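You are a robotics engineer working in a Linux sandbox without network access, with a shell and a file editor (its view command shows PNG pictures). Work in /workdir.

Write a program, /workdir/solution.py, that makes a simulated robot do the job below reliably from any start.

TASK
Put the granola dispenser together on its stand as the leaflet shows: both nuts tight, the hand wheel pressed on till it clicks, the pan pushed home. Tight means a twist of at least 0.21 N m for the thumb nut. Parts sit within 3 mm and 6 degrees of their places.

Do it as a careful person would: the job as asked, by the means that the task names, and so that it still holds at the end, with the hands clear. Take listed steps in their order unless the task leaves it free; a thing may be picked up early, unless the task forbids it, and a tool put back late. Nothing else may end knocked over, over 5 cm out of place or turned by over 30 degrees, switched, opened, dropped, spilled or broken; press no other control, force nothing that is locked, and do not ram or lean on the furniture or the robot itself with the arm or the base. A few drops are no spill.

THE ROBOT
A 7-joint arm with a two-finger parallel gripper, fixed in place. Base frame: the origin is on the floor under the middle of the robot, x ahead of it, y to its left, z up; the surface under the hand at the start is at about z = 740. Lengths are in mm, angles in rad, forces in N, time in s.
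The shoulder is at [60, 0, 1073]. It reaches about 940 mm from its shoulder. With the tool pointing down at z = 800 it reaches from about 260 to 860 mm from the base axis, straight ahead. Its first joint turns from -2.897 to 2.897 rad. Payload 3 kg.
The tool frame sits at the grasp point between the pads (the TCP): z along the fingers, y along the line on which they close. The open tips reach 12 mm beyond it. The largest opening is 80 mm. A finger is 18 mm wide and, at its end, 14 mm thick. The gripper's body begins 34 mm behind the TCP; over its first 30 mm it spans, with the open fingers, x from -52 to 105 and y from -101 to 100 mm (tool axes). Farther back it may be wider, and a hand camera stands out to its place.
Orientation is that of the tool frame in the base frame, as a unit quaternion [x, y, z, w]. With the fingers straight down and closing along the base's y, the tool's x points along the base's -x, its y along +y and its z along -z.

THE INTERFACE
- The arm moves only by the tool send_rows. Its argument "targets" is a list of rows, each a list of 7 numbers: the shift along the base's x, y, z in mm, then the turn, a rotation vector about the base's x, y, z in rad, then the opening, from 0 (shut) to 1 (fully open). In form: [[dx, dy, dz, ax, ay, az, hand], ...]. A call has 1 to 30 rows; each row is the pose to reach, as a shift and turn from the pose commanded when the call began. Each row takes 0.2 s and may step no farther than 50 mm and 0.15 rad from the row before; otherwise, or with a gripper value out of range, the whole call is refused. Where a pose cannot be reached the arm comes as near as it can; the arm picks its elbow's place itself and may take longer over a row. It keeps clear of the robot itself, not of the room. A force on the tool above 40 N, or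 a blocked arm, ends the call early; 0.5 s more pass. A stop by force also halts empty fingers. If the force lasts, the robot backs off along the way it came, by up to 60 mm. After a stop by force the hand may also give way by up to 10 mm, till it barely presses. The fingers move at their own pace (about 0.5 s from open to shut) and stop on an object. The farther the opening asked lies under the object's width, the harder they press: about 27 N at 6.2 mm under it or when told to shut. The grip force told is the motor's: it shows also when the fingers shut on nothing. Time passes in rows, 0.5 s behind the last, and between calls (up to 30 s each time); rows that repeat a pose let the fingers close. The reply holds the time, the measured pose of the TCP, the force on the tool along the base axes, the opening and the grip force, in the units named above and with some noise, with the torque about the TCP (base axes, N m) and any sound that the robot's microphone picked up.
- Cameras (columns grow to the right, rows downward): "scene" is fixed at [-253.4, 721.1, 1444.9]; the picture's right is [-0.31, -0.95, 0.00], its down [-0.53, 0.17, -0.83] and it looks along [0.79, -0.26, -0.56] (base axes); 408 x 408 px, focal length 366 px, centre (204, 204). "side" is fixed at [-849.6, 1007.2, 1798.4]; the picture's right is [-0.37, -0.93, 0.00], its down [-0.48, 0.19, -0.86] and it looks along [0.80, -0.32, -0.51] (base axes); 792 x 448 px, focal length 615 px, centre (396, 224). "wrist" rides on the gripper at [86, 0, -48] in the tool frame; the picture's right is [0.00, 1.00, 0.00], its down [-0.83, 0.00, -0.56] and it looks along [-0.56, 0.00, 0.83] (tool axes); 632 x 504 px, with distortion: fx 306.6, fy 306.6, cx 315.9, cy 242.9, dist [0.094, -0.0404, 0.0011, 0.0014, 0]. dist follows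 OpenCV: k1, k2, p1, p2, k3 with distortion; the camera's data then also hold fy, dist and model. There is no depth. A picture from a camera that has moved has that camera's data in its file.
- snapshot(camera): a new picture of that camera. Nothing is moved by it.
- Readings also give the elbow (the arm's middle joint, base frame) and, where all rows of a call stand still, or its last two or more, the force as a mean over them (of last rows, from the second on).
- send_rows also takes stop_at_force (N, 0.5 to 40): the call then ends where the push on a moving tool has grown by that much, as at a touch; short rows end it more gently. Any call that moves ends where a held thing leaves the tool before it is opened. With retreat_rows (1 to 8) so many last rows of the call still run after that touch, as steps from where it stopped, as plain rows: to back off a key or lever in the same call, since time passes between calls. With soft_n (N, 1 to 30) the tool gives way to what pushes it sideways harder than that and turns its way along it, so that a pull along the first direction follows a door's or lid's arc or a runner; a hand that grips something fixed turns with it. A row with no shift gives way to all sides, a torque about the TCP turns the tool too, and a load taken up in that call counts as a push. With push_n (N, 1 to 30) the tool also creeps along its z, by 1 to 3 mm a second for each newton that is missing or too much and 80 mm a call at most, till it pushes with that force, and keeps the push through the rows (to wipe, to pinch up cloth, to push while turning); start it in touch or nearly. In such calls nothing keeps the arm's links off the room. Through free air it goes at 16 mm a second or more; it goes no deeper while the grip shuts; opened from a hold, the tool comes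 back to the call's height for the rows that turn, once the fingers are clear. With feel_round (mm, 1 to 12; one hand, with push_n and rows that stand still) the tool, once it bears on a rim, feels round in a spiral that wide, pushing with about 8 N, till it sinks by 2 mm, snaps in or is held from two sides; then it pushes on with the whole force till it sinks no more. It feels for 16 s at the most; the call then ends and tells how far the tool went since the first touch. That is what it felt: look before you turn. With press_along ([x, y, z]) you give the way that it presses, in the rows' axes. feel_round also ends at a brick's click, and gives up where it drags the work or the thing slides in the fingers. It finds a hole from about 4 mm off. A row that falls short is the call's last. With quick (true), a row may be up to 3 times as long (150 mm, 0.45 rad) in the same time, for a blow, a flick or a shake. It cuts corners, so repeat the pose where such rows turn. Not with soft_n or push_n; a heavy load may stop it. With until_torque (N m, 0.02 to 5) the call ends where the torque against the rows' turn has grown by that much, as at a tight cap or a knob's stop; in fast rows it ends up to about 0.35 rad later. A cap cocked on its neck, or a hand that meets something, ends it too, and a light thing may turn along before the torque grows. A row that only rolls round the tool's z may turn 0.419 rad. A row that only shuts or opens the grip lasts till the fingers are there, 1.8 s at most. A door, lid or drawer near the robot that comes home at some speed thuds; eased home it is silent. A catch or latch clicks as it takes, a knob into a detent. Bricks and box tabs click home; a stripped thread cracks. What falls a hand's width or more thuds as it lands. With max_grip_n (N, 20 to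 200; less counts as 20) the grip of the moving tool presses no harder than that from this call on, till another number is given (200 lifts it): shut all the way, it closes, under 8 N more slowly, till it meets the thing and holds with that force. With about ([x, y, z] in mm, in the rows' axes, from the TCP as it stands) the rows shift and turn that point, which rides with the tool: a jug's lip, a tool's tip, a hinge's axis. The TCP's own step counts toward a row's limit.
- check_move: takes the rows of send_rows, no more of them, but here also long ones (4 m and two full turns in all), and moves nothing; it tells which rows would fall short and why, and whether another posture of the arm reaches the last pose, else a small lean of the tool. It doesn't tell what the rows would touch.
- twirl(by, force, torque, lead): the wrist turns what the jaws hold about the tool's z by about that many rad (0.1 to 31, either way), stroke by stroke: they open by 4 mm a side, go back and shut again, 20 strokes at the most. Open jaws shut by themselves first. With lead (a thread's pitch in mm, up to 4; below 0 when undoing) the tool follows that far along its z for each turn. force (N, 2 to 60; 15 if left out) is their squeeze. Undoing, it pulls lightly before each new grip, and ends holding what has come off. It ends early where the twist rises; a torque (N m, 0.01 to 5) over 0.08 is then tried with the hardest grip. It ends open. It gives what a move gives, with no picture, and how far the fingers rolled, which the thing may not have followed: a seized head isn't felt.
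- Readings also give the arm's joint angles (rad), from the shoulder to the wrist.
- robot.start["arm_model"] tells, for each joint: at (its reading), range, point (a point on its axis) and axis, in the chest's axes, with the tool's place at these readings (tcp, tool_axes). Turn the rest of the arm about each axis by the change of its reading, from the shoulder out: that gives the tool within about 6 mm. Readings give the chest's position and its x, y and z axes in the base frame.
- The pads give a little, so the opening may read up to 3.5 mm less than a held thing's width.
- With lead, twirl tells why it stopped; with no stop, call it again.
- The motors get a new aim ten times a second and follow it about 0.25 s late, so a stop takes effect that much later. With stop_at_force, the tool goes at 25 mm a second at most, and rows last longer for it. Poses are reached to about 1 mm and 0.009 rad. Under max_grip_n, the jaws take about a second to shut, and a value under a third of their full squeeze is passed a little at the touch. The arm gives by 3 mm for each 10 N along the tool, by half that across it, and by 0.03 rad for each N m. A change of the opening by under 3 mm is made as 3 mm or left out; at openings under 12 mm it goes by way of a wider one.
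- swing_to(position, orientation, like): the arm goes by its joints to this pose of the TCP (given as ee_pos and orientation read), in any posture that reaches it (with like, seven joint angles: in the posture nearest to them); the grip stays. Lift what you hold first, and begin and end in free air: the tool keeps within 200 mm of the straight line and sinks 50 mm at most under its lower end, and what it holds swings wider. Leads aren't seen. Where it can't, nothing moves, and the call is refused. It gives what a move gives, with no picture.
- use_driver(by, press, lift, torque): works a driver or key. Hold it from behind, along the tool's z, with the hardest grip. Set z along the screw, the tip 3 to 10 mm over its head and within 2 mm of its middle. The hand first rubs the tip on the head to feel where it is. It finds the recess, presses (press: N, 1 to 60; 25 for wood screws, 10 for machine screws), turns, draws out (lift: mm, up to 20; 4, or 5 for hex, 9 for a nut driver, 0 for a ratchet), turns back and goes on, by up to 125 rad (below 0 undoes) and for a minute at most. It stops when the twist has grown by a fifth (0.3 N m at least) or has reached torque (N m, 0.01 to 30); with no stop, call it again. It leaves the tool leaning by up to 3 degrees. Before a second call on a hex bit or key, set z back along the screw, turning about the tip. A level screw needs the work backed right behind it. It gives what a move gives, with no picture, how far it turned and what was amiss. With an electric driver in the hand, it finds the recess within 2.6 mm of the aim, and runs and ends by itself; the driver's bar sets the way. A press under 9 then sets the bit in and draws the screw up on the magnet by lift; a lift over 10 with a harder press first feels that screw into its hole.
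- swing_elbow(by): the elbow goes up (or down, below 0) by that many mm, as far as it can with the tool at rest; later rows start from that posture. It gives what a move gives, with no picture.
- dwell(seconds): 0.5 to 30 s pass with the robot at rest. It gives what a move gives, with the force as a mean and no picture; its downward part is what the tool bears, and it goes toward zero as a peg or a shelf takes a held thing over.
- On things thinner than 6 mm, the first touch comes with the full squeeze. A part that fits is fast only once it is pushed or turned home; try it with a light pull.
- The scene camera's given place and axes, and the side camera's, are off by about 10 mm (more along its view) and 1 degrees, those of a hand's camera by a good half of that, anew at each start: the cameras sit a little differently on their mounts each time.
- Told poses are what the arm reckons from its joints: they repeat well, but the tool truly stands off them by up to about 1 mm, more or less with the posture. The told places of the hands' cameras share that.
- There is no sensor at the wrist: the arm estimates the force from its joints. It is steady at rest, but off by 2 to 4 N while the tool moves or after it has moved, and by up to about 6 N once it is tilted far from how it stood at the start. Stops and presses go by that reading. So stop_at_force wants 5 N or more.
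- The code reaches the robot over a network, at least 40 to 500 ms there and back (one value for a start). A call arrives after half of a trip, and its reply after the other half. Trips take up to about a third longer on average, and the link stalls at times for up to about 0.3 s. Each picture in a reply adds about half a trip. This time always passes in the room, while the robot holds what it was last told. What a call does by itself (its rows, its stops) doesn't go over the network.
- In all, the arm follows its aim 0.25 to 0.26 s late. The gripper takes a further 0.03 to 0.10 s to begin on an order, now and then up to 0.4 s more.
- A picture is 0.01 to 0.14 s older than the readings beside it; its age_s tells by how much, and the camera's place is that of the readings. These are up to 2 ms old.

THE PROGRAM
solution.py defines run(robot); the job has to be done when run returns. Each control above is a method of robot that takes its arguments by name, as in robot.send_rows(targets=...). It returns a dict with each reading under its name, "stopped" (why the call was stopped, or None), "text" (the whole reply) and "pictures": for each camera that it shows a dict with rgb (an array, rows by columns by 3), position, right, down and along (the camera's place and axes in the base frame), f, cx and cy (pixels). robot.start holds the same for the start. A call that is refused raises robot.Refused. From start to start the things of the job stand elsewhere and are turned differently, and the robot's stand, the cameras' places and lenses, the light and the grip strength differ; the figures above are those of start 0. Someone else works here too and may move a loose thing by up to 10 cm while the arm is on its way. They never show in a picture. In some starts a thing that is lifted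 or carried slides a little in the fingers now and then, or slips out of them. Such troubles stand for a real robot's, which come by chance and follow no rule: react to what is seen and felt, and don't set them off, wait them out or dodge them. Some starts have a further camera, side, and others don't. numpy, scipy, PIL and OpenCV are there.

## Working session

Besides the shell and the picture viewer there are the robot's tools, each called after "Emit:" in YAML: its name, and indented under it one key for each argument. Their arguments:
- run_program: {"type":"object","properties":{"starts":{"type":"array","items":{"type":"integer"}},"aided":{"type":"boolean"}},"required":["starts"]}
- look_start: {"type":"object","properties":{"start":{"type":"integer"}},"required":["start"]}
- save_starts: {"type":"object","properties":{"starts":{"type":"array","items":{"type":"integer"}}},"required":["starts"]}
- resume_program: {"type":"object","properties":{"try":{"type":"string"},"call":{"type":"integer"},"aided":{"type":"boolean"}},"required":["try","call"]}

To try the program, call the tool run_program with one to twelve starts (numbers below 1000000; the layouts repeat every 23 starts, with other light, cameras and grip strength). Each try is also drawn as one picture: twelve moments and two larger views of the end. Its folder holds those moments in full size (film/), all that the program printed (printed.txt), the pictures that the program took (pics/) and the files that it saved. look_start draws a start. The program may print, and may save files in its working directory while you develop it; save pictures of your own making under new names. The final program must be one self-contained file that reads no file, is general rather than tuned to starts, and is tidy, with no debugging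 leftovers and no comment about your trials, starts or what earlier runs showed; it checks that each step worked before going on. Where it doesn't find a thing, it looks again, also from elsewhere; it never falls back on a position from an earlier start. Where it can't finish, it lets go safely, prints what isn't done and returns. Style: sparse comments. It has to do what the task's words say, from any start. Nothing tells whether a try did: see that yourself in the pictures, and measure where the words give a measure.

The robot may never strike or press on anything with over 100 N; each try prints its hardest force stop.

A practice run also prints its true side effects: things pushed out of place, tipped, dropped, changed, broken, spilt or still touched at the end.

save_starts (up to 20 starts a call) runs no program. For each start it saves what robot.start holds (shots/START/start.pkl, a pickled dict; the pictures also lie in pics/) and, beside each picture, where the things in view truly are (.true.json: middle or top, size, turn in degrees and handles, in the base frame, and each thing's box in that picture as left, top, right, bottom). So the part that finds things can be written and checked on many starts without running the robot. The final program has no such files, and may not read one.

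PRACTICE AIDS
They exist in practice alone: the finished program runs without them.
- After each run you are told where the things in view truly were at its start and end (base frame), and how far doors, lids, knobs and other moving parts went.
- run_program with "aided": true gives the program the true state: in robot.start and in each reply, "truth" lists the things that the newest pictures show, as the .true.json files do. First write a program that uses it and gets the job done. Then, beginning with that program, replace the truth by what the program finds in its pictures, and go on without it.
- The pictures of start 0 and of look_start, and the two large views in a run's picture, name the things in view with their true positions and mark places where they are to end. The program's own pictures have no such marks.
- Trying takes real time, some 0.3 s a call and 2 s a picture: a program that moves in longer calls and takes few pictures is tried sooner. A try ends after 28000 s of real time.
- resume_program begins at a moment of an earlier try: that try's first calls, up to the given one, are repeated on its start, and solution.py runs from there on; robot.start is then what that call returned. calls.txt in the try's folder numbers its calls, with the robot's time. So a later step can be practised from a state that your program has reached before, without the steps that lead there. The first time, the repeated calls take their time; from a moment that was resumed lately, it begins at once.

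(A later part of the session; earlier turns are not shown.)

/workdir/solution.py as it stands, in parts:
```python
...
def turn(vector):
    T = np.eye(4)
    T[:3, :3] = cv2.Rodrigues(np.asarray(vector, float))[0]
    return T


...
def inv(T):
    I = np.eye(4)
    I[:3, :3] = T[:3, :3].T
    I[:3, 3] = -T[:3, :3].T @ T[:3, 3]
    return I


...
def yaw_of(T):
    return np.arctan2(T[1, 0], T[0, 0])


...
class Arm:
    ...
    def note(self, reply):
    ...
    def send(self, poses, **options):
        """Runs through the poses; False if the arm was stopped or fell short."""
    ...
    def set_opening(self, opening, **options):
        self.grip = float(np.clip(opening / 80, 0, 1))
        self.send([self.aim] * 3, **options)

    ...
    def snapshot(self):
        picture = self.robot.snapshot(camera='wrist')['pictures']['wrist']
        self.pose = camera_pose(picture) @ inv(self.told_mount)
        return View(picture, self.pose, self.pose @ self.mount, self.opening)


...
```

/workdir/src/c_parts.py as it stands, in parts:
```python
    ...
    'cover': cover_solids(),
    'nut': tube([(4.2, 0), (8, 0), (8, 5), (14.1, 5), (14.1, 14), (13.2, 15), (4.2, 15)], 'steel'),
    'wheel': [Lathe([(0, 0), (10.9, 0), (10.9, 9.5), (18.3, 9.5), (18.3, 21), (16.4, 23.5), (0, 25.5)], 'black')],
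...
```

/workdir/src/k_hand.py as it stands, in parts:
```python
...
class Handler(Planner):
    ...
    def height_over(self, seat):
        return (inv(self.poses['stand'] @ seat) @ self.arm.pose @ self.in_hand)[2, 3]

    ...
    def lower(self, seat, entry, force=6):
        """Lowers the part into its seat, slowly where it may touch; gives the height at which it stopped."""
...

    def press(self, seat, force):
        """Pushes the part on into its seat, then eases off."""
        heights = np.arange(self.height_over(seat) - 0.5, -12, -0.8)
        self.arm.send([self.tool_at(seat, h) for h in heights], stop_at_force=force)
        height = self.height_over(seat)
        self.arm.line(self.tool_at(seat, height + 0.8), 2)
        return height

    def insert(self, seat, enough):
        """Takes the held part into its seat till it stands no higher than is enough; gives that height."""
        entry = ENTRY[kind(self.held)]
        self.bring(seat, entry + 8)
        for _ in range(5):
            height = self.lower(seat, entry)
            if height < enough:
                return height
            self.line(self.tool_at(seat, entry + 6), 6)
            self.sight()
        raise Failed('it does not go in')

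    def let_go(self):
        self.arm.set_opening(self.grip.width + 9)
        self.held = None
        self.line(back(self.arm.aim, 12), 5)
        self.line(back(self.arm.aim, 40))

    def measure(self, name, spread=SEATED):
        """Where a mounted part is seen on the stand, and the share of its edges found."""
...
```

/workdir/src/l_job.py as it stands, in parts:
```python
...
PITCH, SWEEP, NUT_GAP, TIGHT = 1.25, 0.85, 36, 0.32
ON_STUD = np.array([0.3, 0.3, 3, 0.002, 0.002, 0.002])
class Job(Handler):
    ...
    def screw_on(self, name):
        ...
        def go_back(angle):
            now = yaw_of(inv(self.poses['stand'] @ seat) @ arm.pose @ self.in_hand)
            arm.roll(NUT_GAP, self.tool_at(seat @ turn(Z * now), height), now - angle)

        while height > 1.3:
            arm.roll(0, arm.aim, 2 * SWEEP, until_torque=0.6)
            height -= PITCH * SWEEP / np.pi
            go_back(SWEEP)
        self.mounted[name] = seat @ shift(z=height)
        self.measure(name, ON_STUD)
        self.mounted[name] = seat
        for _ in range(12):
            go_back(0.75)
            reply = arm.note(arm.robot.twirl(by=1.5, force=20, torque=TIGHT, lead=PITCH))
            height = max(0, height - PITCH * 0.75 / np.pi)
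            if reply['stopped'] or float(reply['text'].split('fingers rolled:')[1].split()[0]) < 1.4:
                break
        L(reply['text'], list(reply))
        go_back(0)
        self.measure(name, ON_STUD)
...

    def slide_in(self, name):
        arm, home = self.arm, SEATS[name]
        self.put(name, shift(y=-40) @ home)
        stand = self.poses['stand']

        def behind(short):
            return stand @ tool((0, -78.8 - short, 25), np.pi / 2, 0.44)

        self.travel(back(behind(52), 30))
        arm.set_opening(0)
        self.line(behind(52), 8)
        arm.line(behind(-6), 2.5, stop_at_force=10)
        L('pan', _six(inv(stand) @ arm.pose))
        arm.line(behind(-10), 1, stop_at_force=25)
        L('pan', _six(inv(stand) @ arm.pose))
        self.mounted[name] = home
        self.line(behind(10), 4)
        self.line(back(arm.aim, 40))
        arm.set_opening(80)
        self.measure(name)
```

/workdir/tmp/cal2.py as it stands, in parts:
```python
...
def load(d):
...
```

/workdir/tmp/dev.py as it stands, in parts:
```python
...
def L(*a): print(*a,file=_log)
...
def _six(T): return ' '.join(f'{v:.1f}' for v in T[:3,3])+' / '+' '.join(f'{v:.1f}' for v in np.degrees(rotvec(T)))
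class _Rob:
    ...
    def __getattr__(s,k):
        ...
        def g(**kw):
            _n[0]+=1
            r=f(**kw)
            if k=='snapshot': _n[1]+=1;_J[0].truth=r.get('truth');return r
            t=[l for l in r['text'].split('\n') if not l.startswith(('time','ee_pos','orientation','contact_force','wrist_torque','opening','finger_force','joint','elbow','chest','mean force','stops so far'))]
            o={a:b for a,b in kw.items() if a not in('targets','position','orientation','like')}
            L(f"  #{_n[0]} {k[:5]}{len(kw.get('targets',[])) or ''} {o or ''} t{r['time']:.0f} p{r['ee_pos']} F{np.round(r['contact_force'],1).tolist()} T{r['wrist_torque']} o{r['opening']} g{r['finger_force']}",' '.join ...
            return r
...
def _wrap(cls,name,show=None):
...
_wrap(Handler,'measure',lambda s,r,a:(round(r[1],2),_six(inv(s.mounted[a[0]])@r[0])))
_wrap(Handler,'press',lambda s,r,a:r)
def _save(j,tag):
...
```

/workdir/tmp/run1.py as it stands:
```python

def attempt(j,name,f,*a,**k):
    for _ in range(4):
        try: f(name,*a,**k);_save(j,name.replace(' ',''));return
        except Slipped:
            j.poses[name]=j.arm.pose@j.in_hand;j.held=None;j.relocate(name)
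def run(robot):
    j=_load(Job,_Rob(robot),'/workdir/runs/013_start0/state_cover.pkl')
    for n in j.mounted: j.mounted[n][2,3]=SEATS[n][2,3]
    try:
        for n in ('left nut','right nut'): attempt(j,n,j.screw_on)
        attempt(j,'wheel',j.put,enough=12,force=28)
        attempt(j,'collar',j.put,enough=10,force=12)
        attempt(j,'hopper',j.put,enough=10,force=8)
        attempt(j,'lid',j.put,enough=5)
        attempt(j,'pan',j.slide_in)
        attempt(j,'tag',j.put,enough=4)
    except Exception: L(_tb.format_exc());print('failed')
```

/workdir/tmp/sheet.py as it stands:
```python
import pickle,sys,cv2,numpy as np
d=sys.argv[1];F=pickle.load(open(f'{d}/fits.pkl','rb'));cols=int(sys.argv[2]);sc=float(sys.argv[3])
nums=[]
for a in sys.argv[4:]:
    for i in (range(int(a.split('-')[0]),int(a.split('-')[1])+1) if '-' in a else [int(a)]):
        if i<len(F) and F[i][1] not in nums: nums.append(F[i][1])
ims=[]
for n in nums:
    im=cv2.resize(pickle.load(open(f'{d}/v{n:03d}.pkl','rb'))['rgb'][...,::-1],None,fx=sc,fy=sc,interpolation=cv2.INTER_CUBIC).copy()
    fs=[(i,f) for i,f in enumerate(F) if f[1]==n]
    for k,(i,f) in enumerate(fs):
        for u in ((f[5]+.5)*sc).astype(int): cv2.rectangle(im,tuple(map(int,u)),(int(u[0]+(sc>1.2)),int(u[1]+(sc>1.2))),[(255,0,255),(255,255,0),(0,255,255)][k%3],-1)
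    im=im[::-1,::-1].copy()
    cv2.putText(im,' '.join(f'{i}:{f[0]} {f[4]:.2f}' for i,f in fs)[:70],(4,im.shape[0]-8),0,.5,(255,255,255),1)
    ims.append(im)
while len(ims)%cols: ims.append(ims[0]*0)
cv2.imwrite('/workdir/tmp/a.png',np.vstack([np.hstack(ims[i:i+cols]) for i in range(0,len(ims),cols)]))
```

```bash
cd /workdir; d=runs/014_start0; sed -n '/#106 /,/#108 /p' $d/log.txt | cut -c1-420; sed -n '/#3[3-9] /p;/#4[0-4] /p;/#7[6-9] /p' $d/log.txt | cut -c1-170; sed -n '/STATE leftnut/,$p' $d/log.txt | grep -E "fit|stop_at_force': 6" | cut -c1-170| head -24; python3 - <<'E'
import pickle
F=pickle.load(open('/workdir/runs/014_start0/fits.pkl','rb'));print(len(F))
E
```

```text
  #106 twirl {'by': 1.5, 'force': 20, 'torque': 0.32, 'lead': 1.25} t485 p[594.5, 444.1, 923.6] F[-0.1, 0.3, -1.1] T[0.14, 0.11, 0.01] o42.9 g0.1 fingers rolled: 1.501 strokes: 2
time: 484.9
ee_pos: [594.5, 444.1, 923.6]
orientation: [0.72, -0.694, 0.0, 0.001]
contact_force: [-0.1, 0.3, -1.1]
mean force: [0.07, 0.16, -0.96]
wrist_torque: [0.14, 0.11, 0.01]
opening: 42.9
finger_force: 0.1
joint angles: [0.417, 0.63, 0.335, 1.583, -0.237, 0.97, -0.778]
elbow: [277.0, 125.8, 1282.0]
chest position: [-0.1, 0.3, 1073.0]
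chest axes: [[1.0, 0.0, 0.0], [0.0, 1.0, 0.0], [0.0, 0.0, 1.0]]
fingers rolled: 1.501
strokes: 2 ['stopped', 'text', 'time', 'ee_pos', 'orientation', 'contact_force', 'mean force', 'wrist_torque', 'opening', 'finger_force', 'joint angles', 'elbow', 'chest position', 'chest axes', 'fingers rolled', 'strokes', 'pictures']
  #107 send_5  t487 p[595.1, 443.9, 924.0] F[-1.5, 0.8, -0.6] T[0.13, -0.21, 0.02] o35.8 g0.1 
measure left nut
    fit14 asm q0.68 d -0.3 0.2 0.4 / -0.0 -0.0 -0.0
    fit15 nut q0.81 d -0.1 -0.2 -0.1 / 0.0 -0.0 -0.0
measure -> (np.float64(0.81), '-0.1 -0.2 -0.1 / 0.0 -0.0 -0.0')
  #109 send_3  t488 p[594.7, 443.9, 923.8] F[-0.9, 0.5, -0.7] T[0.04, -0.07, -0.06] o35.8 g0.0 
  #110 send_3  t489 p[594.8, 444.0, 935.7] F[0.2, 0.7, -1.4] T[0.04, 0.17, 0.03] o35.8 g0.0 
  #111 send_5  t491 p[594.5, 443.9, 976.1] F[0.6, 1.0, -0.7] T[0.02, 0.07, 0.1] o35.8 g0.1 
STATE leftnut call 111
pick right nut
grasp right nut right nut
  #112 send_3  t493 p[594.5, 443.9, 975.8] F[0.5, 1.3, -0.8] T[-0.01, 0.06, 0.11] o44.2 g0.1 
  #113 send_30  t500 p[662.4, 77.1, 882.8] F[-0.9, 1.1, -0.3] T[-0.05, -0.04, -0.01] o44.2 g0.0 
  #114 send_3  t501 p[701.9, 82.1, 815.7] F[-0.7, 1.3, -0.6] T[-0.03, -0.1, 0.02] o44.2 g0.0 
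    fit16 nut q0.80 d 0.7 0.6 0.2 / -0.0 -0.0 -0.0
  #116 send_3  t502 p[701.6, 82.3, 810.9] F[-0.4, 1.1, -1.2] T[-0.02, -0.08, -0.07] o44.2 g0.0 
  #117 send_5 {'stop_at_force': 8} t504 p[702.1, 83.3, 786.5] F[0.6, 1.3, 0.7] T[-0.06, 0.1, 0.13] o44.2 g0.1 
  #118 send_13 {'stop_at_force': 7} t507 p[701.9, 82.7, 755.8] F[-0.6, 0.9, 0.6] T[0.03, 0.13, 0.11] o44.2 g0.0 
  #119 send_3  t508 p[701.9, 82.7, 755.7] F[-0.6, 0.9, 0.8] T[0.04, 0.12, 0.12] o27.8 g27.3 
grasp -> (True, 't0/a0 w28')
  #120 send_4  t510 p[701.8, 82.7, 769.5] F[0.3, 0.3, -2.2] T[-0.02, 0.0, 0.04] o27.8 g27.2 
  #121 send_6  t511 p[701.5, 83.0, 815.0] F[-0.4, 0.8, -1.9] T[-0.02, 0.05, -0.01] o27.8 g27.3 
  #122 send_30  t518 p[693.3, 322.6, 974.0] F[-1.4, -0.7, -0.9] T[0.18, -0.13, -0.03] o27.8 g26.7 
  #123 send_4  t519 p[684.8, 353.3, 972.6] F[-0.2, -0.5, -1.1] T[0.09, 0.02, 0.02] o27.8 g27.0 
  #124 swing  t522 p[684.8, 353.3, 972.6] F[0.0, 1.2, -1.7] T[0.0, -0.02, -0.06] o27.8 g27.2 
sight
    fit17 nut q0.88 d -0.4 -0.1 0.7 / 0.0 -0.0 0.0
    fit18 asm q0.72 d -0.3 -0.1 -0.5 / -0.0 0.0 -0.2
sight -> in hand -0.4 -0.1 0.7 / 0.0 -0.0 0.0 stand 639.4 399.0 740.1 / 0.1 0.1 -45.3
  #126 send_4  t523 p[684.4, 353.2, 946.3] F[-0.3, 0.6, 0.7] T[-0.12, -0.01, -0.01] o27.8 g26.8 
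sight
    fit19 nut q0.89 d 0.2 -0.0 -0.1 / -0.1 0.0 0.0
    fit20 asm q0.71 d -0.3 0.2 0.3 / 0.1 0.0 -0.1
sight -> in hand -0.3 -0.1 0.7 / -0.1 0.0 0.0 stand 639.3 399.4 740.3 / 0.1 0.0 -45.4
lower 16
  #128 send_2  t524 p[683.6, 353.5, 942.1] F[-0.5, -0.8, -1.3] T[0.11, -0.01, -0.02] o27.8 g27.2 
  #129 send_17 {'stop_at_force': 6} t526 p[683.9, 353.4, 939.5] F[-2.4, 2.2, 0.7] T[-0.16, -0.25, 0.03] o27.8 g26.7 stopped in row 5: FORCE
  #130 send_15 {'stop_at_force': 6} t527 p[684.2, 353.6, 939.5] F[-0.3, 1.4, 1.0] T[-0.07, -0.03, 0.09] o27.8 g27.3 stopped in row 5: FORCE
lower -> (np.float64(16.71780441917972), '-0.1 -0.2 16.7 / 0.2 -0.2 -0.5')
  #131 send_1  t528 p[683.8, 352.4, 944.4] F[-0.5, 0.7, -2.0] T[0.13, 0.04, 0.05] o27.8 g27.3 
sight
    fit21 nut q0.86 d 0.0 -0.0 0.0 / -0.0 0.1 0.0
    fit22 asm q0.72 d 0.1 -0.1 -0.3 / 0.0 0.0 0.0
sight -> in hand -0.3 -0.2 0.7 / -0.1 0.2 0.0 stand 639.3 399.4 740.0 / 0.1 0.1 -45.4
lower 16
  #133 send_2  t529 p[684.0, 352.8, 941.6] F[-1.8, 1.3, -1.1] T[0.04, -0.18, 0.13] o27.8 g27.3 
  #134 send_17 {'stop_at_force': 6} t531 p[684.2, 352.9, 939.7] F[-1.1, 1.3, 0.7] T[0.07, -0.05, 0.1] o27.8 g26.7 stopped in row 6: FORCE
  #135 send_15 {'stop_at_force': 6} t533 p[683.9, 353.0, 939.6] F[-1.2, 1.8, -0.1] T[0.0, -0.06, 0.04] o27.8 g27.3 stopped in row 5: FORCE
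lower -> (np.float64(17.166074536595104), '0.1 0.1 17.2 / -0.4 0.4 0.1')
  #136 send_1  t533 p[683.8, 353.4, 943.8] F[-0.8, 0.6, -0.4] T[0.11, -0.15, -0.05] o27.8 g27.1 
sight
    fit23 nut q0.87 d -0.1 -0.0 0.0 / 0.0 0.0 0.0
    fit24 asm q0.73 d 0.4 0.1 0.8 / 0.1 0.0 -0.0
sight -> in hand -0.3 -0.2 0.7 / -0.1 0.2 0.0 stand 639.6 399.2 740.9 / 0.2 0.0 -45.4
lower 16
  #138 send_1  t534 p[684.0, 353.2, 942.3] F[-0.4, 1.4, -0.9] T[-0.01, -0.03, 0.14] o27.8 g27.4 
  #139 send_17 {'stop_at_force': 6} t536 p[684.2, 353.4, 939.6] F[-1.0, 1.0, 0.7] T[-0.03, 0.02, 0.17] o27.8 g26.7 stopped in row 6: FORCE
  #140 send_14 {'stop_at_force': 6} t538 p[684.5, 352.2, 939.6] F[-1.4, 1.3, -0.2] T[-0.08, -0.11, 0.09] o27.8 g26.8 stopped in row 5: FORCE
lower -> (np.float64(16.39662000815141), '-0.3 0.6 16.4 / -0.0 0.2 0.0')
  #141 send_1  t538 p[683.8, 352.7, 944.5] F[-0.9, 1.0, -2.1] T[0.14, -0.07, 0.11] o27.8 g26.4 
sight
    fit25 nut q0.87 d 0.0 0.0 0.0 / -0.0 -0.0 0.0
    fit26 asm q0.71 d -0.2 0.4 -0.2 / 0.0 0.0 -0.0
sight -> in hand -0.3 -0.2 0.7 / -0.1 0.2 0.0 stand 639.8 399.5 740.7 / 0.2 0.0 -45.4
lower 16
  #143 send_2  t540 p[684.2, 353.3, 941.8] F[-0.8, 1.1, -0.5] T[0.02, -0.05, 0.12] o27.8 g26.1 
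  #144 send_17 {'stop_at_force': 6} t542 p[684.1, 353.5, 939.3] F[-0.9, 1.5, 0.2] T[-0.03, -0.01, 0.08] o27.8 g26.9 stopped in row 7: FORCE
  #145 send_14 {'stop_at_force': 6} t543 p[683.8, 353.0, 939.3] F[-0.7, 0.9, 0.3] T[0.01, 0.02, 0.04] o27.8 g26.9 stopped in row 4: FORCE
lower -> (np.float64(16.300768685021723), '0.4 -0.0 16.3 / 0.0 0.1 0.0')
  #146 send_1  t544 p[684.5, 353.0, 945.5] F[-0.8, 0.4, -0.9] T[0.12, -0.07, -0.08] o27.8 g27.0 
sight
    fit27 nut q0.86 d 0.0 0.0 0.0 / 0.1 0.0 0.0
    fit28 asm q0.74 d 0.0 -0.2 -0.4 / 0.0 -0.0 0.0
sight -> in hand -0.3 -0.1 0.8 / -0.1 0.2 0.0 stand 639.7 399.4 740.2 / 0.3 0.0 -45.4
lower 16
  #148 send_2  t545 p[684.5, 353.0, 941.6] F[-0.6, 0.2, -0.7] T[0.04, -0.03, 0.09] o27.8 g26.8 
  #149 send_17 {'stop_at_force': 6} t547 p[684.4, 352.4, 939.4] F[-0.1, 2.3, 1.7] T[-0.2, 0.06, 0.02] o27.8 g26.4 stopped in row 5: FORCE
  #150 send_15 {'stop_at_force': 6} t548 p[684.8, 353.0, 939.2] F[-0.5, 1.5, 1.0] T[-0.16, 0.1, -0.03] o27.8 g27.5 stopped in row 5: FORCE
lower -> (np.float64(16.681109689728178), '-0.7 -0.1 16.7 / 0.1 0.1 0.0')
  #151 send_1  t549 p[683.5, 353.2, 944.4] F[1.0, 1.2, -2.6] T[-0.1, 0.09, 0.01] o27.8 g26.5 
sight
    fit29 nut q0.84 d -0.0 -0.0 0.1 / -0.0 0.2 0.0
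    fit30 asm q0.71 d -0.4 0.1 -0.0 / 0.0 0.0 -0.0
sight -> in hand -0.3 -0.2 0.8 / -0.1 0.4 0.0 stand 639.5 399.7 740.2 / 0.3 0.0 -45.4
Traceback (most recent call last):
  File "solution.py", line 1538, in run
    for n in ('left nut','right nut'): attempt(j,n,j.screw_on)
                                       ~~~~~~~^^^^^^^^^^^^^^^^
  File "solution.py", line 1531, in attempt
    try: f(name,*a,**k);_save(j,name.replace(' ',''));return
         ~^^^^^^^^^^^^^
  File "solution.py", line 1404, in screw_on
    height = self.insert(seat @ turn(Z * SWEEP), 11)
  File "solution.py", line 1362, in insert
    raise Failed('it does not go in')
<run_path>.Failed: it does not go in

  #33 send_1  t241 p[594.0, 443.0, 942.4] F[-0.7, 1.1, -1.4] T[0.04, -0.06, 0.14] o27.8 g26.6 
  #34 send_17 {'stop_at_force': 6} t243 p[594.7, 444.2, 938.9] F[-1.6, 1.6, -1.4] T[0.05, -0.17, 0.1] o27.8 g26.9 stopped in row 6: FORCE
  #35 send_14 {'stop_at_force': 6} t245 p[593.7, 442.9, 939.8] F[-1.1, 0.5, -0.1] T[0.01, -0.04, 0.07] o27.8 g27.2 stopped in row 4: FORCE
  #36 send_1  t245 p[594.2, 443.7, 944.6] F[0.1, 0.8, -1.4] T[-0.01, 0.09, -0.02] o27.8 g26.9 
  #38 send_2  t247 p[594.0, 443.6, 941.5] F[-1.3, 0.6, -1.0] T[0.08, -0.1, 0.09] o27.8 g26.8 
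  #39 send_17 {'stop_at_force': 6} t249 p[594.1, 444.6, 934.6] F[-0.7, 1.4, -1.2] T[0.01, -0.18, 0.16] o27.8 g26.7 stopped in row 8: FORCE
  #40 send_11 {'stop_at_force': 6} t250 p[594.1, 444.5, 934.8] F[1.8, 4.9, -1.7] T[-0.05, -0.12, 0.2] o27.8 g26.7 stopped in row 2: FORCE
  #41 send_2  t251 p[592.6, 442.2, 945.0] F[-0.1, 0.6, -1.8] T[0.0, 0.14, -0.05] o27.5 g26.7 
  #43 send_2  t252 p[594.5, 443.5, 942.7] F[-0.7, 0.5, -0.9] T[0.03, 0.03, -0.01] o27.5 g26.1 
  #44 send_17 {'stop_at_force': 6} t255 p[593.9, 444.7, 930.6] F[-0.4, 2.1, -0.4] T[-0.16, 0.02, 0.05] o27.2 g24.9 stopped in row 10: FORCE
  #76 send_7 {'until_torque': 0.6} t326 p[594.7, 445.5, 925.1] F[0.6, 7.5, 0.6] T[-0.01, -0.01, 0.07] o27.2 g27.2 
  #77 send_7  t329 p[594.0, 444.2, 925.9] F[0.5, 0.9, -0.7] T[0.07, 0.15, 0.02] o36.2 g0.0 
  #78 send_7 {'until_torque': 0.6} t331 p[594.6, 445.2, 925.4] F[0.5, 6.6, -1.3] T[-0.06, 0.09, 0.01] o27.8 g26.9 
  #79 send_7  t334 p[594.8, 443.4, 925.5] F[-0.8, 1.0, -0.1] T[0.05, 0.05, 0.12] o35.8 g0.0 
    fit16 nut q0.80 d 0.7 0.6 0.2 / -0.0 -0.0 -0.0
    fit17 nut q0.88 d -0.4 -0.1 0.7 / 0.0 -0.0 0.0
    fit18 asm q0.72 d -0.3 -0.1 -0.5 / -0.0 0.0 -0.2
    fit19 nut q0.89 d 0.2 -0.0 -0.1 / -0.1 0.0 0.0
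    fit20 asm q0.71 d -0.3 0.2 0.3 / 0.1 0.0 -0.1
  #129 send_17 {'stop_at_force': 6} t526 p[683.9, 353.4, 939.5] F[-2.4, 2.2, 0.7] T[-0.16, -0.25, 0.03] o27.8 g26.7 stopped in row 5: FORCE
  #130 send_15 {'stop_at_force': 6} t527 p[684.2, 353.6, 939.5] F[-0.3, 1.4, 1.0] T[-0.07, -0.03, 0.09] o27.8 g27.3 stopped in row 5: FORCE
    fit21 nut q0.86 d 0.0 -0.0 0.0 / -0.0 0.1 0.0
    fit22 asm q0.72 d 0.1 -0.1 -0.3 / 0.0 0.0 0.0
  #134 send_17 {'stop_at_force': 6} t531 p[684.2, 352.9, 939.7] F[-1.1, 1.3, 0.7] T[0.07, -0.05, 0.1] o27.8 g26.7 stopped in row 6: FORCE
  #135 send_15 {'stop_at_force': 6} t533 p[683.9, 353.0, 939.6] F[-1.2, 1.8, -0.1] T[0.0, -0.06, 0.04] o27.8 g27.3 stopped in row 5: FORCE
    fit23 nut q0.87 d -0.1 -0.0 0.0 / 0.0 0.0 0.0
    fit24 asm q0.73 d 0.4 0.1 0.8 / 0.1 0.0 -0.0
  #139 send_17 {'stop_at_force': 6} t536 p[684.2, 353.4, 939.6] F[-1.0, 1.0, 0.7] T[-0.03, 0.02, 0.17] o27.8 g26.7 stopped in row 6: FORCE
  #140 send_14 {'stop_at_force': 6} t538 p[684.5, 352.2, 939.6] F[-1.4, 1.3, -0.2] T[-0.08, -0.11, 0.09] o27.8 g26.8 stopped in row 5: FORCE
    fit25 nut q0.87 d 0.0 0.0 0.0 / -0.0 -0.0 0.0
    fit26 asm q0.71 d -0.2 0.4 -0.2 / 0.0 0.0 -0.0
  #144 send_17 {'stop_at_force': 6} t542 p[684.1, 353.5, 939.3] F[-0.9, 1.5, 0.2] T[-0.03, -0.01, 0.08] o27.8 g26.9 stopped in row 7: FORCE
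  #145 send_14 {'stop_at_force': 6} t543 p[683.8, 353.0, 939.3] F[-0.7, 0.9, 0.3] T[0.01, 0.02, 0.04] o27.8 g26.9 stopped in row 4: FORCE
    fit27 nut q0.86 d 0.0 0.0 0.0 / 0.1 0.0 0.0
    fit28 asm q0.74 d 0.0 -0.2 -0.4 / 0.0 -0.0 0.0
  #149 send_17 {'stop_at_force': 6} t547 p[684.4, 352.4, 939.4] F[-0.1, 2.3, 1.7] T[-0.2, 0.06, 0.02] o27.8 g26.4 stopped in row 5: FORCE
  #150 send_15 {'stop_at_force': 6} t548 p[684.8, 353.0, 939.2] F[-0.5, 1.5, 1.0] T[-0.16, 0.1, -0.03] o27.8 g27.5 stopped in row 5: FORCE
    fit29 nut q0.84 d -0.0 -0.0 0.1 / -0.0 0.2 0.0
31
```

```bash
cd /workdir; python3 tmp/sheet.py runs/014_start0 1 3 17-20; python3 - <<'E'
import cv2,numpy as np
im=cv2.imread('/workdir/tmp/a.png');h=im.shape[0]//2
cv2.imwrite('/workdir/tmp/a.png',np.hstack([im[k*h+150:k*h+1200,520:1400] for k in (0,1)]))
E
```

```text
(no output)
```

View /workdir/tmp/a.png

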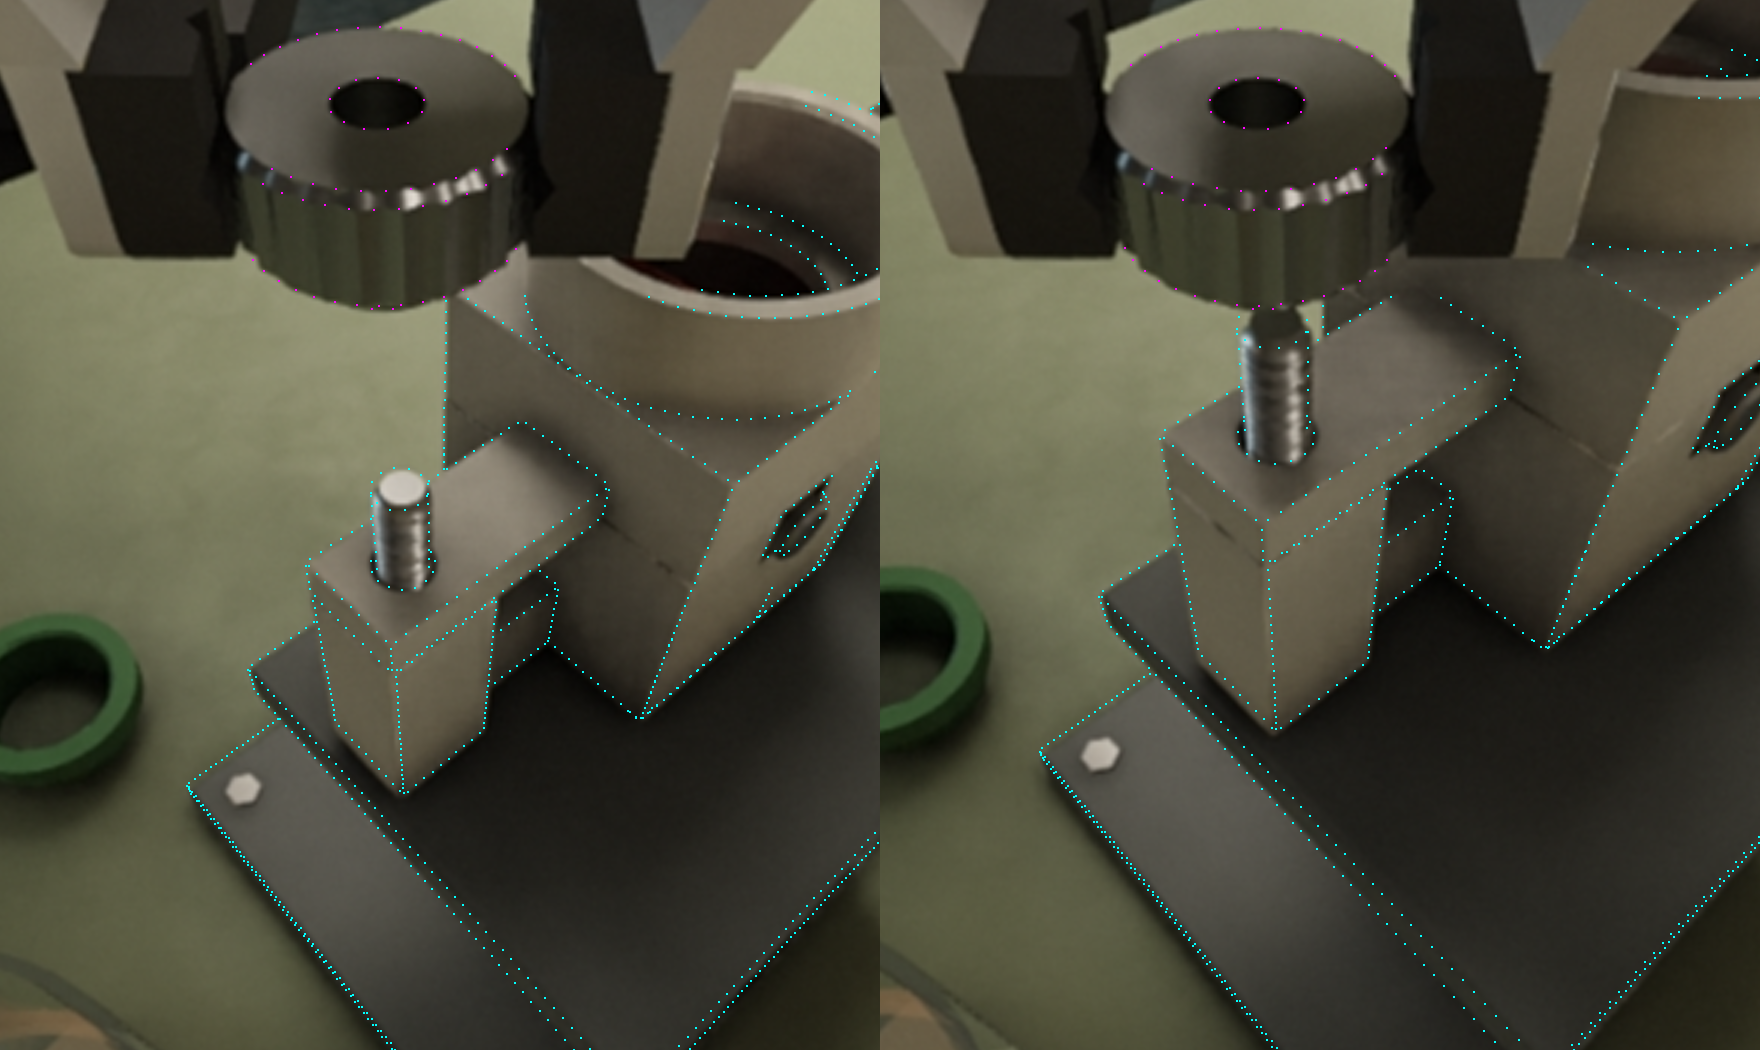

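```bash
cd /workdir; python3 - <<'E'
p='src/c_parts.py';s=open(p).read()
s=s.replace("(8, 5), (14.1, 5), (14.1, 14), (13.2, 15)","(8, 4.5), (14.2, 4.5), (14.2, 14), (13.3, 15)")
open(p,'w').write(s)
p='src/k_hand.py';s=open(p).read()
s=s.replace('''            height = self.lower(seat, entry)
            if height < enough:
''','''            height = self.lower(seat, entry)
            if height > entry - 2.5:
                height = self.feel(seat)
            if height < enough:
''')
s=s.replace('''    def press(self''','''    def feel(self, seat):
        """Feels round for the way in, and goes on there; gives the height reached."""
        way = -(self.poses['stand'] @ seat)[:3, 2]
        self.arm.send([self.arm.aim] * 2, push_n=7, feel_round=3, press_along=way.tolist())
        self.arm.aim = self.arm.pose
        return self.height_over(seat)

    def press(self''')
open(p,'w').write(s)
p='src/l_job.py';s=open(p).read()
a=s.index("        for _ in range(12):");b=s.index("    def slide_in")
s=s[:a]+'''        def true():
            arm.snapshot()
            return [(t['centre'], t['yaw']) for t in self.truth if t['name'] == 'thumb nut' and t['centre'][2] > 900]
        last, same = true(), 0
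        for _ in range(12):
            go_back(0.75)
            reply = arm.note(arm.robot.twirl(by=1.5, force=20, torque=0.24, lead=PITCH))
            height = max(0, height - PITCH * 0.75 / np.pi)
            now = true()
            L('TRUE', now, reply['stopped'])
            same += now == last
            last = now
            if same > 1:
                break
        if name == 'left nut':
            for opening in (36, 0):
                go_back(0.75)
                arm.set_opening(opening)
                for _ in range(8):
                    arm.send([arm.aim @ turn(Z * a) for a in (0.05, 0.1, 0.15)])
            L('TRUE', true())
            for by, force, torque in ((1.0, 20, 0.15), (1.0, 40, 0.24), (2.0, 15, 0.24), (1.5, 8, 0.3), (1.5, 20, 0.05)):
                go_back(0.75)
                reply = arm.note(arm.robot.twirl(by=by, force=force, torque=torque, lead=PITCH))
                L('TRUE', true(), reply['stopped'], yaw_of(inv(self.poses['stand'] @ seat) @ arm.pose @ self.in_hand))
        go_back(0)
        self.measure(name, ON_STUD)
        self.let_go()

'''+s[b:]
open(p,'w').write(s)
p='tmp/dev.py';s=open(p).read()
s=s.replace("_wrap(Handler,'press'","_wrap(Handler,'feel',lambda s,r,a:(r,_six(inv(s.poses['stand']@a[0])@s.arm.pose@s.in_hand)))\n_wrap(Handler,'press'")
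s=s.replace("not in('targets','position','orientation','like')","not in('targets','position','orientation','like','press_along')")
open(p,'w').write(s)
E
cat src/[a-z]_*.py tmp/dev.py tmp/run1.py > solution.py; python3 -c "import ast;ast.parse(open('solution.py').read())"
```

```text
(no output)
```

Emit:
resume_program:
  try: "013_start0"
  call: 90
  aided: true

```text
start 0: the program ran to its end; ended at 991 s after 355 calls; force stops 0; side effects: granola pan is still touched; picture: runs/015_start0/film.png
truly, at the start (base frame, mm): steel spout middle [435.0, 398.0, 760.0], turned -26.0 degrees; wheel housing middle [292.0, 566.0, 762.0], turned -76.0 degrees; housing cover middle [421.0, 612.0, 760.0], turned -34.0 degrees; paddle wheel middle [531.0, 539.0, 761.0], turned -32.0 degrees; sealing collar middle [629.0, 232.0, 751.0], turned -15.0 degrees; clear hopper middle [782.0, 279.0, 799.0], turned -37.0 degrees; hopper lid middle [887.0, 162.0, 756.0], turned -46.0 degrees; spill pan middle [474.0, 717.0, 748.0], turned 51.0 degrees; granola name tag middle [610.0, 590.0, 764.0], turned -32.0 degrees; thumb nut middle [703.0, 83.0, 747.0], turned -28.0 degrees; thumb nut middle [766.0, 72.0, 747.0], turned -66.0 degrees; black hand wheel middle [635.0, 108.0, 753.0], turned -43.0 degrees
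truly, at the end (base frame, mm): wheel housing middle [640.0, 399.0, 877.0], turned -45.0 degrees; housing cover middle [640.0, 399.0, 919.0], turned -45.0 degrees; paddle wheel middle [633.0, 393.0, 892.0], turned -45.0 degrees; sealing collar middle [641.0, 399.0, 937.0], turned 10.0 degrees; clear hopper middle [641.0, 399.0, 984.0], turned -31.0 degrees; hopper lid middle [641.0, 399.0, 1048.0], turned -31.0 degrees; spill pan middle [439.0, 655.0, 807.0], turned 52.0 degrees; granola name tag middle [610.0, 590.0, 764.0], turned -32.0 degrees; thumb nut middle [685.0, 354.0, 915.0], turned 145.0 degrees; thumb nut middle [595.0, 445.0, 915.0], turned 94.0 degrees; black hand wheel middle [606.0, 366.0, 892.0], turned -45.0 degrees; card block middle [610.0, 590.0, 747.0], turned -32.0 degrees; granola dispenser leaflet middle [624.0, 823.0, 873.0], turned -48.0 degrees
failed
```

```bash
cd /workdir; d=$(ls -d runs/* | tail -1); echo $d; grep -E "RESUME|STATE|lower ->|heard|RAISED|calib|grasp ->|Error|draw|sight ->|measure ->|press ->|feel|twirl|^pan|TRUE" $d/log.txt | sed -E "s/p\[[^]]*\] F\[[^]]*\]//; s/np.float64//g" | cut -c1-250; tail -5 $d/log.txt | cut -c1-200
```

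```text
runs/015_start0
RESUME off by ((0.37416573867746405), (0.0))
grasp -> (True, 't0/a0 w28')
sight -> in hand 1.1 -0.1 -0.5 / -0.1 -0.2 0.0 stand 639.7 399.1 740.6 / 0.0 0.0 -44.9
sight -> in hand 1.4 -0.1 -0.7 / -0.2 -0.3 0.0 stand 639.8 398.9 740.4 / 0.1 0.0 -45.1
lower -> ((6.683907561585794), '0.9 -1.1 6.7 / 0.1 0.0 0.3')
measure -> ((0.87), '0.3 -0.4 0.8 / 0.0 0.0 0.0')
  #55 twirl {'by': 1.5, 'force': 20, 'torque': 0.24, 'lead': 1.25} t296  T[-0.13, -0.12, 0.05] o44.5 g0.2 fingers rolled: 1.501 strokes: 2
TRUE [([595.0, 445.0, 917.0], -73.0)] None
  #58 twirl {'by': 1.5, 'force': 20, 'torque': 0.24, 'lead': 1.25} t305  T[0.0, -0.1, -0.05] o42.2 g0.0 fingers rolled: 1.501 strokes: 2
TRUE [([595.0, 445.0, 916.0], -160.0)] None
  #61 twirl {'by': 1.5, 'force': 20, 'torque': 0.24, 'lead': 1.25} t314  T[-0.02, 0.08, 0.04] o44.5 g0.1 fingers rolled: 1.501 strokes: 2
TRUE [([595.0, 445.0, 916.0], 115.0)] None
  #64 twirl {'by': 1.5, 'force': 20, 'torque': 0.24, 'lead': 1.25} t323  T[-0.04, -0.06, -0.05] o44.2 g0.0 fingers rolled: 1.501 strokes: 2
TRUE [([595.0, 445.0, 916.0], 29.0)] None
  #67 twirl {'by': 1.5, 'force': 20, 'torque': 0.24, 'lead': 1.25} t332  T[0.01, 0.09, 0.06] o43.2 g0.0 fingers rolled: 1.501 strokes: 2
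TRUE [([595.0, 445.0, 916.0], -53.0)] None
  #70 twirl {'by': 1.5, 'force': 20, 'torque': 0.24, 'lead': 1.25} t341  T[-0.02, -0.11, 0.04] o44.5 g0.1 fingers rolled: 1.501 strokes: 2
TRUE [([595.0, 445.0, 915.0], -139.0)] None
  #73 twirl {'by': 1.5, 'force': 20, 'torque': 0.24, 'lead': 1.25} t350  T[0.03, -0.03, -0.04] o44.2 g0.1 fingers rolled: 1.501 strokes: 2
TRUE [([595.0, 445.0, 915.0], 135.0)] None
  #76 twirl {'by': 1.5, 'force': 20, 'torque': 0.24, 'lead': 1.25} t368  T[-0.07, -0.08, 0.05] o43.5 g0.0 fingers rolled: 1.501 strokes: 2
TRUE [([595.0, 445.0, 915.0], 105.0)] None
  #79 twirl {'by': 1.5, 'force': 20, 'torque': 0.24, 'lead': 1.25} t382  T[0.13, -0.04, 0.15] o42.2 g0.1 fingers rolled: 0.035 strokes: 2 stopped: the twist at the wrist rose to the torque asked for
TRUE [([595.0, 445.0, 915.0], 103.0)] the twist at the wrist rose to the torque asked for
  #82 twirl {'by': 1.5, 'force': 20, 'torque': 0.24, 'lead': 1.25} t394  T[0.01, -0.12, 0.05] o42.2 g0.0 fingers rolled: 0.035 strokes: 2 stopped: the twist at the wrist rose to the torque asked for
TRUE [([595.0, 445.0, 915.0], 103.0)] the twist at the wrist rose to the torque asked for
  #85 twirl {'by': 1.5, 'force': 20, 'torque': 0.24, 'lead': 1.25} t412  T[0.01, -0.01, 0.16] o42.2 g0.1 fingers rolled: 1.501 strokes: 3
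TRUE [([595.0, 445.0, 915.0], 103.0)] None
TRUE [([595.0, 445.0, 915.0], 97.0)]
  #109 twirl {'by': 1.0, 'force': 20, 'torque': 0.15, 'lead': 1.25} t449  T[0.2, -0.02, 0.06] o43.2 g0.1 fingers rolled: 0.175 strokes: 2 stopped: the twist at the wrist rose to the torque asked for
TRUE [([595.0, 445.0, 915.0], 97.0)] the twist at the wrist rose to the torque asked for 0.5582313452760871
  #112 twirl {'by': 1.0, 'force': 40, 'torque': 0.24, 'lead': 1.25} t462  T[0.05, -0.25, 0.01] o43.2 g0.1 fingers rolled: 0.192 strokes: 2 stopped: the twist at the wrist rose to the torque asked for
TRUE [([595.0, 445.0, 915.0], 96.0)] the twist at the wrist rose to the torque asked for 0.5729891932990384
  #115 twirl {'by': 2.0, 'force': 15, 'torque': 0.24, 'lead': 1.25} t480  T[-0.1, -0.22, -0.24] o42.2 g0.0 fingers rolled: 2.007 strokes: 3
TRUE [([595.0, 445.0, 915.0], 96.0)] None -1.2964793016339624
  #118 twirl {'by': 1.5, 'force': 8, 'torque': 0.3, 'lead': 1.25} t506  T[0.09, -0.04, 0.03] o66.6 g0.1 fingers rolled: 1.501 strokes: 2
TRUE [([595.0, 445.0, 915.0], 94.0)] None -0.30672667844345114
  #121 twirl {'by': 1.5, 'force': 20, 'torque': 0.05, 'lead': 1.25} t520  T[0.18, -0.21, -0.08] o44.2 g0.0 fingers rolled: 0.017 strokes: 2 stopped: the twist at the wrist rose to the torque asked for
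TRUE [([595.0, 445.0, 915.0], 94.0)] the twist at the wrist rose to the torque asked for 0.7321471554088625
measure -> ((0.83), '0.1 0.1 -0.1 / -0.0 0.0 -0.0')
STATE leftnut call 127
grasp -> (True, 't0/a0 w28')
sight -> in hand 0.8 -0.0 -0.4 / 0.3 -0.4 0.0 stand 639.3 399.1 740.1 / 0.1 0.1 -45.3
sight -> in hand 1.0 -0.0 -0.6 / 0.1 -0.5 -0.0 stand 639.2 399.4 740.5 / 0.1 0.1 -45.4
lower -> ((7.089720540792836), '-0.3 -1.2 7.1 / -0.0 -0.1 -0.1')
measure -> ((0.86), '0.2 -0.5 0.5 / 0.0 0.0 0.0')
  #186 twirl {'by': 1.5, 'force': 20, 'torque': 0.24, 'lead': 1.25} t657  T[-0.14, -0.11, 0.02] o42.6 g0.0 fingers rolled: 1.501 strokes: 2
TRUE [([685.0, 354.0, 916.0], 94.0), ([595.0, 445.0, 915.0], 94.0)] None
  #189 twirl {'by': 1.5, 'force': 20, 'torque': 0.24, 'lead': 1.25} t666  T[-0.09, -0.08, 0.03] o44.2 g0.0 fingers rolled: 1.501 strokes: 2
TRUE [([685.0, 354.0, 916.0], 10.0), ([595.0, 445.0, 915.0], 94.0)] None
  #192 twirl {'by': 1.5, 'force': 20, 'torque': 0.24, 'lead': 1.25} t675  T[0.13, 0.0, 0.0] o44.5 g0.0 fingers rolled: 1.501 strokes: 2
TRUE [([685.0, 354.0, 915.0], -76.0), ([595.0, 445.0, 915.0], 94.0)] None
  #195 twirl {'by': 1.5, 'force': 20, 'torque': 0.24, 'lead': 1.25} t684  T[0.01, -0.11, -0.06] o42.2 g0.2 fingers rolled: 1.501 strokes: 2
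TRUE [([685.0, 354.0, 915.0], -161.0), ([595.0, 445.0, 915.0], 94.0)] None
  #198 twirl {'by': 1.5, 'force': 20, 'torque': 0.24, 'lead': 1.25} t693  T[-0.06, 0.01, -0.03] o44.5 g0.1 fingers rolled: 1.501 strokes: 2
TRUE [([685.0, 354.0, 915.0], 146.0), ([595.0, 445.0, 915.0], 94.0)] None
  #201 twirl {'by': 1.5, 'force': 20, 'torque': 0.24, 'lead': 1.25} t704  T[0.11, -0.06, -0.06] o42.6 g0.0 fingers rolled: 1.501 strokes: 2
TRUE [([685.0, 354.0, 915.0], 145.0), ([595.0, 445.0, 915.0], 94.0)] None
  #204 twirl {'by': 1.5, 'force': 20, 'torque': 0.24, 'lead': 1.25} t714  T[0.08, -0.2, 0.05] o42.6 g0.1 fingers rolled: 1.501 strokes: 2
TRUE [([685.0, 354.0, 915.0], 145.0), ([595.0, 445.0, 915.0], 94.0)] None
  #207 twirl {'by': 1.5, 'force': 20, 'torque': 0.24, 'lead': 1.25} t724  T[-0.09, -0.23, -0.09] o42.6 g0.1 fingers rolled: 1.501 strokes: 2
TRUE [([685.0, 354.0, 915.0], 145.0), ([595.0, 445.0, 915.0], 94.0)] None
measure -> ((0.79), '-0.0 -0.1 0.2 / 0.0 0.0 -0.0')
STATE rightnut call 213
grasp -> (True, 't-40/a0 w36.6')
sight -> in hand -0.6 -0.1 1.4 / -0.7 -0.6 -0.0 stand 639.0 398.2 739.9 / 0.1 0.1 -45.0
sight -> in hand 1.5 -0.7 2.7 / -0.8 -10.7 -0.1 stand 639.2 398.1 739.6 / 0.1 0.0 -45.0
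lower -> ((6.410602252904047), '1.1 -0.2 6.4 / 0.0 -0.2 0.2')
  #230 send_23 {'stop_at_force': 28} t771  T[0.12, 0.08, -0.3] o36.2 g27.1 heard: snap
press -> -4.813144620101033
measure -> ((0.53), '-0.7 -0.2 -0.5 / -0.6 -1.4 0.0')
STATE wheel call 235
grasp -> (True, 't0/a0 w56')
  #245 send_20  t796  T[0.0, 0.02, -0.02] o0.0 g19.3 heard: thud stopped in row 7: the held thing left the tool
grasp -> (True, 't0/a0 w56')
sight -> in hand -1.0 -0.2 0.3 / -0.1 0.3 0.0 stand 639.0 398.8 740.6 / 0.0 0.1 -45.0
sight -> in hand -0.9 -0.2 0.2 / -0.1 0.3 0.0 stand 639.3 398.9 740.8 / -0.0 0.1 -45.0
lower -> ((13.68374019677755), '-0.1 -0.0 13.7 / -0.0 0.3 0.0')
feel
  #264 send_2 {'push_n': 7, 'feel_round': 3} t827  T[0.14, -0.16, 0.08] o56.3 g27.0 the tool went since the first touch: [-1.0, -0.5, -12.8] stopped in row 2: it sank and bears again, or is held from two sides
feel -> ((0.874013196512962), '-1.4 0.0 0.9 / -0.3 -0.4 -0.1')
press -> 0.7791846628987109
measure -> ((0.76), '-1.7 -0.2 2.6 / -0.0 0.4 -0.0')
STATE collar call 270
grasp -> (True, 't0/a0 w2.5')
sight -> in hand -1.7 -0.7 -10.9 / 0.1 1.1 -0.0 stand 639.1 398.5 740.9 / -0.0 0.2 -45.0
sight -> in hand -2.9 -0.8 -10.6 / 0.0 1.3 -0.0 stand 639.2 398.7 740.8 / -0.0 0.2 -45.0
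lower -> ((2.4325659710951726), '-0.5 0.4 2.4 / -0.0 0.1 0.3')
press -> 2.5689513423117916
measure -> ((0.59), '0.8 0.9 0.5 / 0.1 0.6 -0.0')
STATE hopper call 292
grasp -> (True, 't25/a0 w21.8')
grasp -> (True, 't25/a0 w21.8')
pick RAISED Slipped('it slipped out of the fingers')
grasp -> (True, 't25/a0 w21.8')
sight -> in hand 0.0 -0.2 0.9 / -0.1 -0.4 0.0 stand 639.3 399.0 741.1 / -0.0 0.2 -45.1
sight -> in hand 0.0 -0.1 0.9 / -0.1 -0.3 0.0 stand 639.3 399.0 741.1 / -0.0 0.2 -45.1
lower -> ((1.96813416518048), '0.4 0.0 2.0 / -0.0 -0.1 -0.4')
measure -> ((0.63), '1.0 -0.2 1.2 / -0.1 -2.0 -0.0')
STATE lid call 335
choose_draw pan
choose_draw -> ((6.4), 't20/a0 w22')
grasp -> (True, 't20/a0 w22')
grasp -> (True, 't20/a0 w26')
    ~~~~~~~~~~~^^^^^^^^^^^^^^^^^^^^^^^^^^^^^^^^^
  File "solution.py", line 982, in travel
    raise Failed('no free way')
<run_path>.Failed: no free way
```

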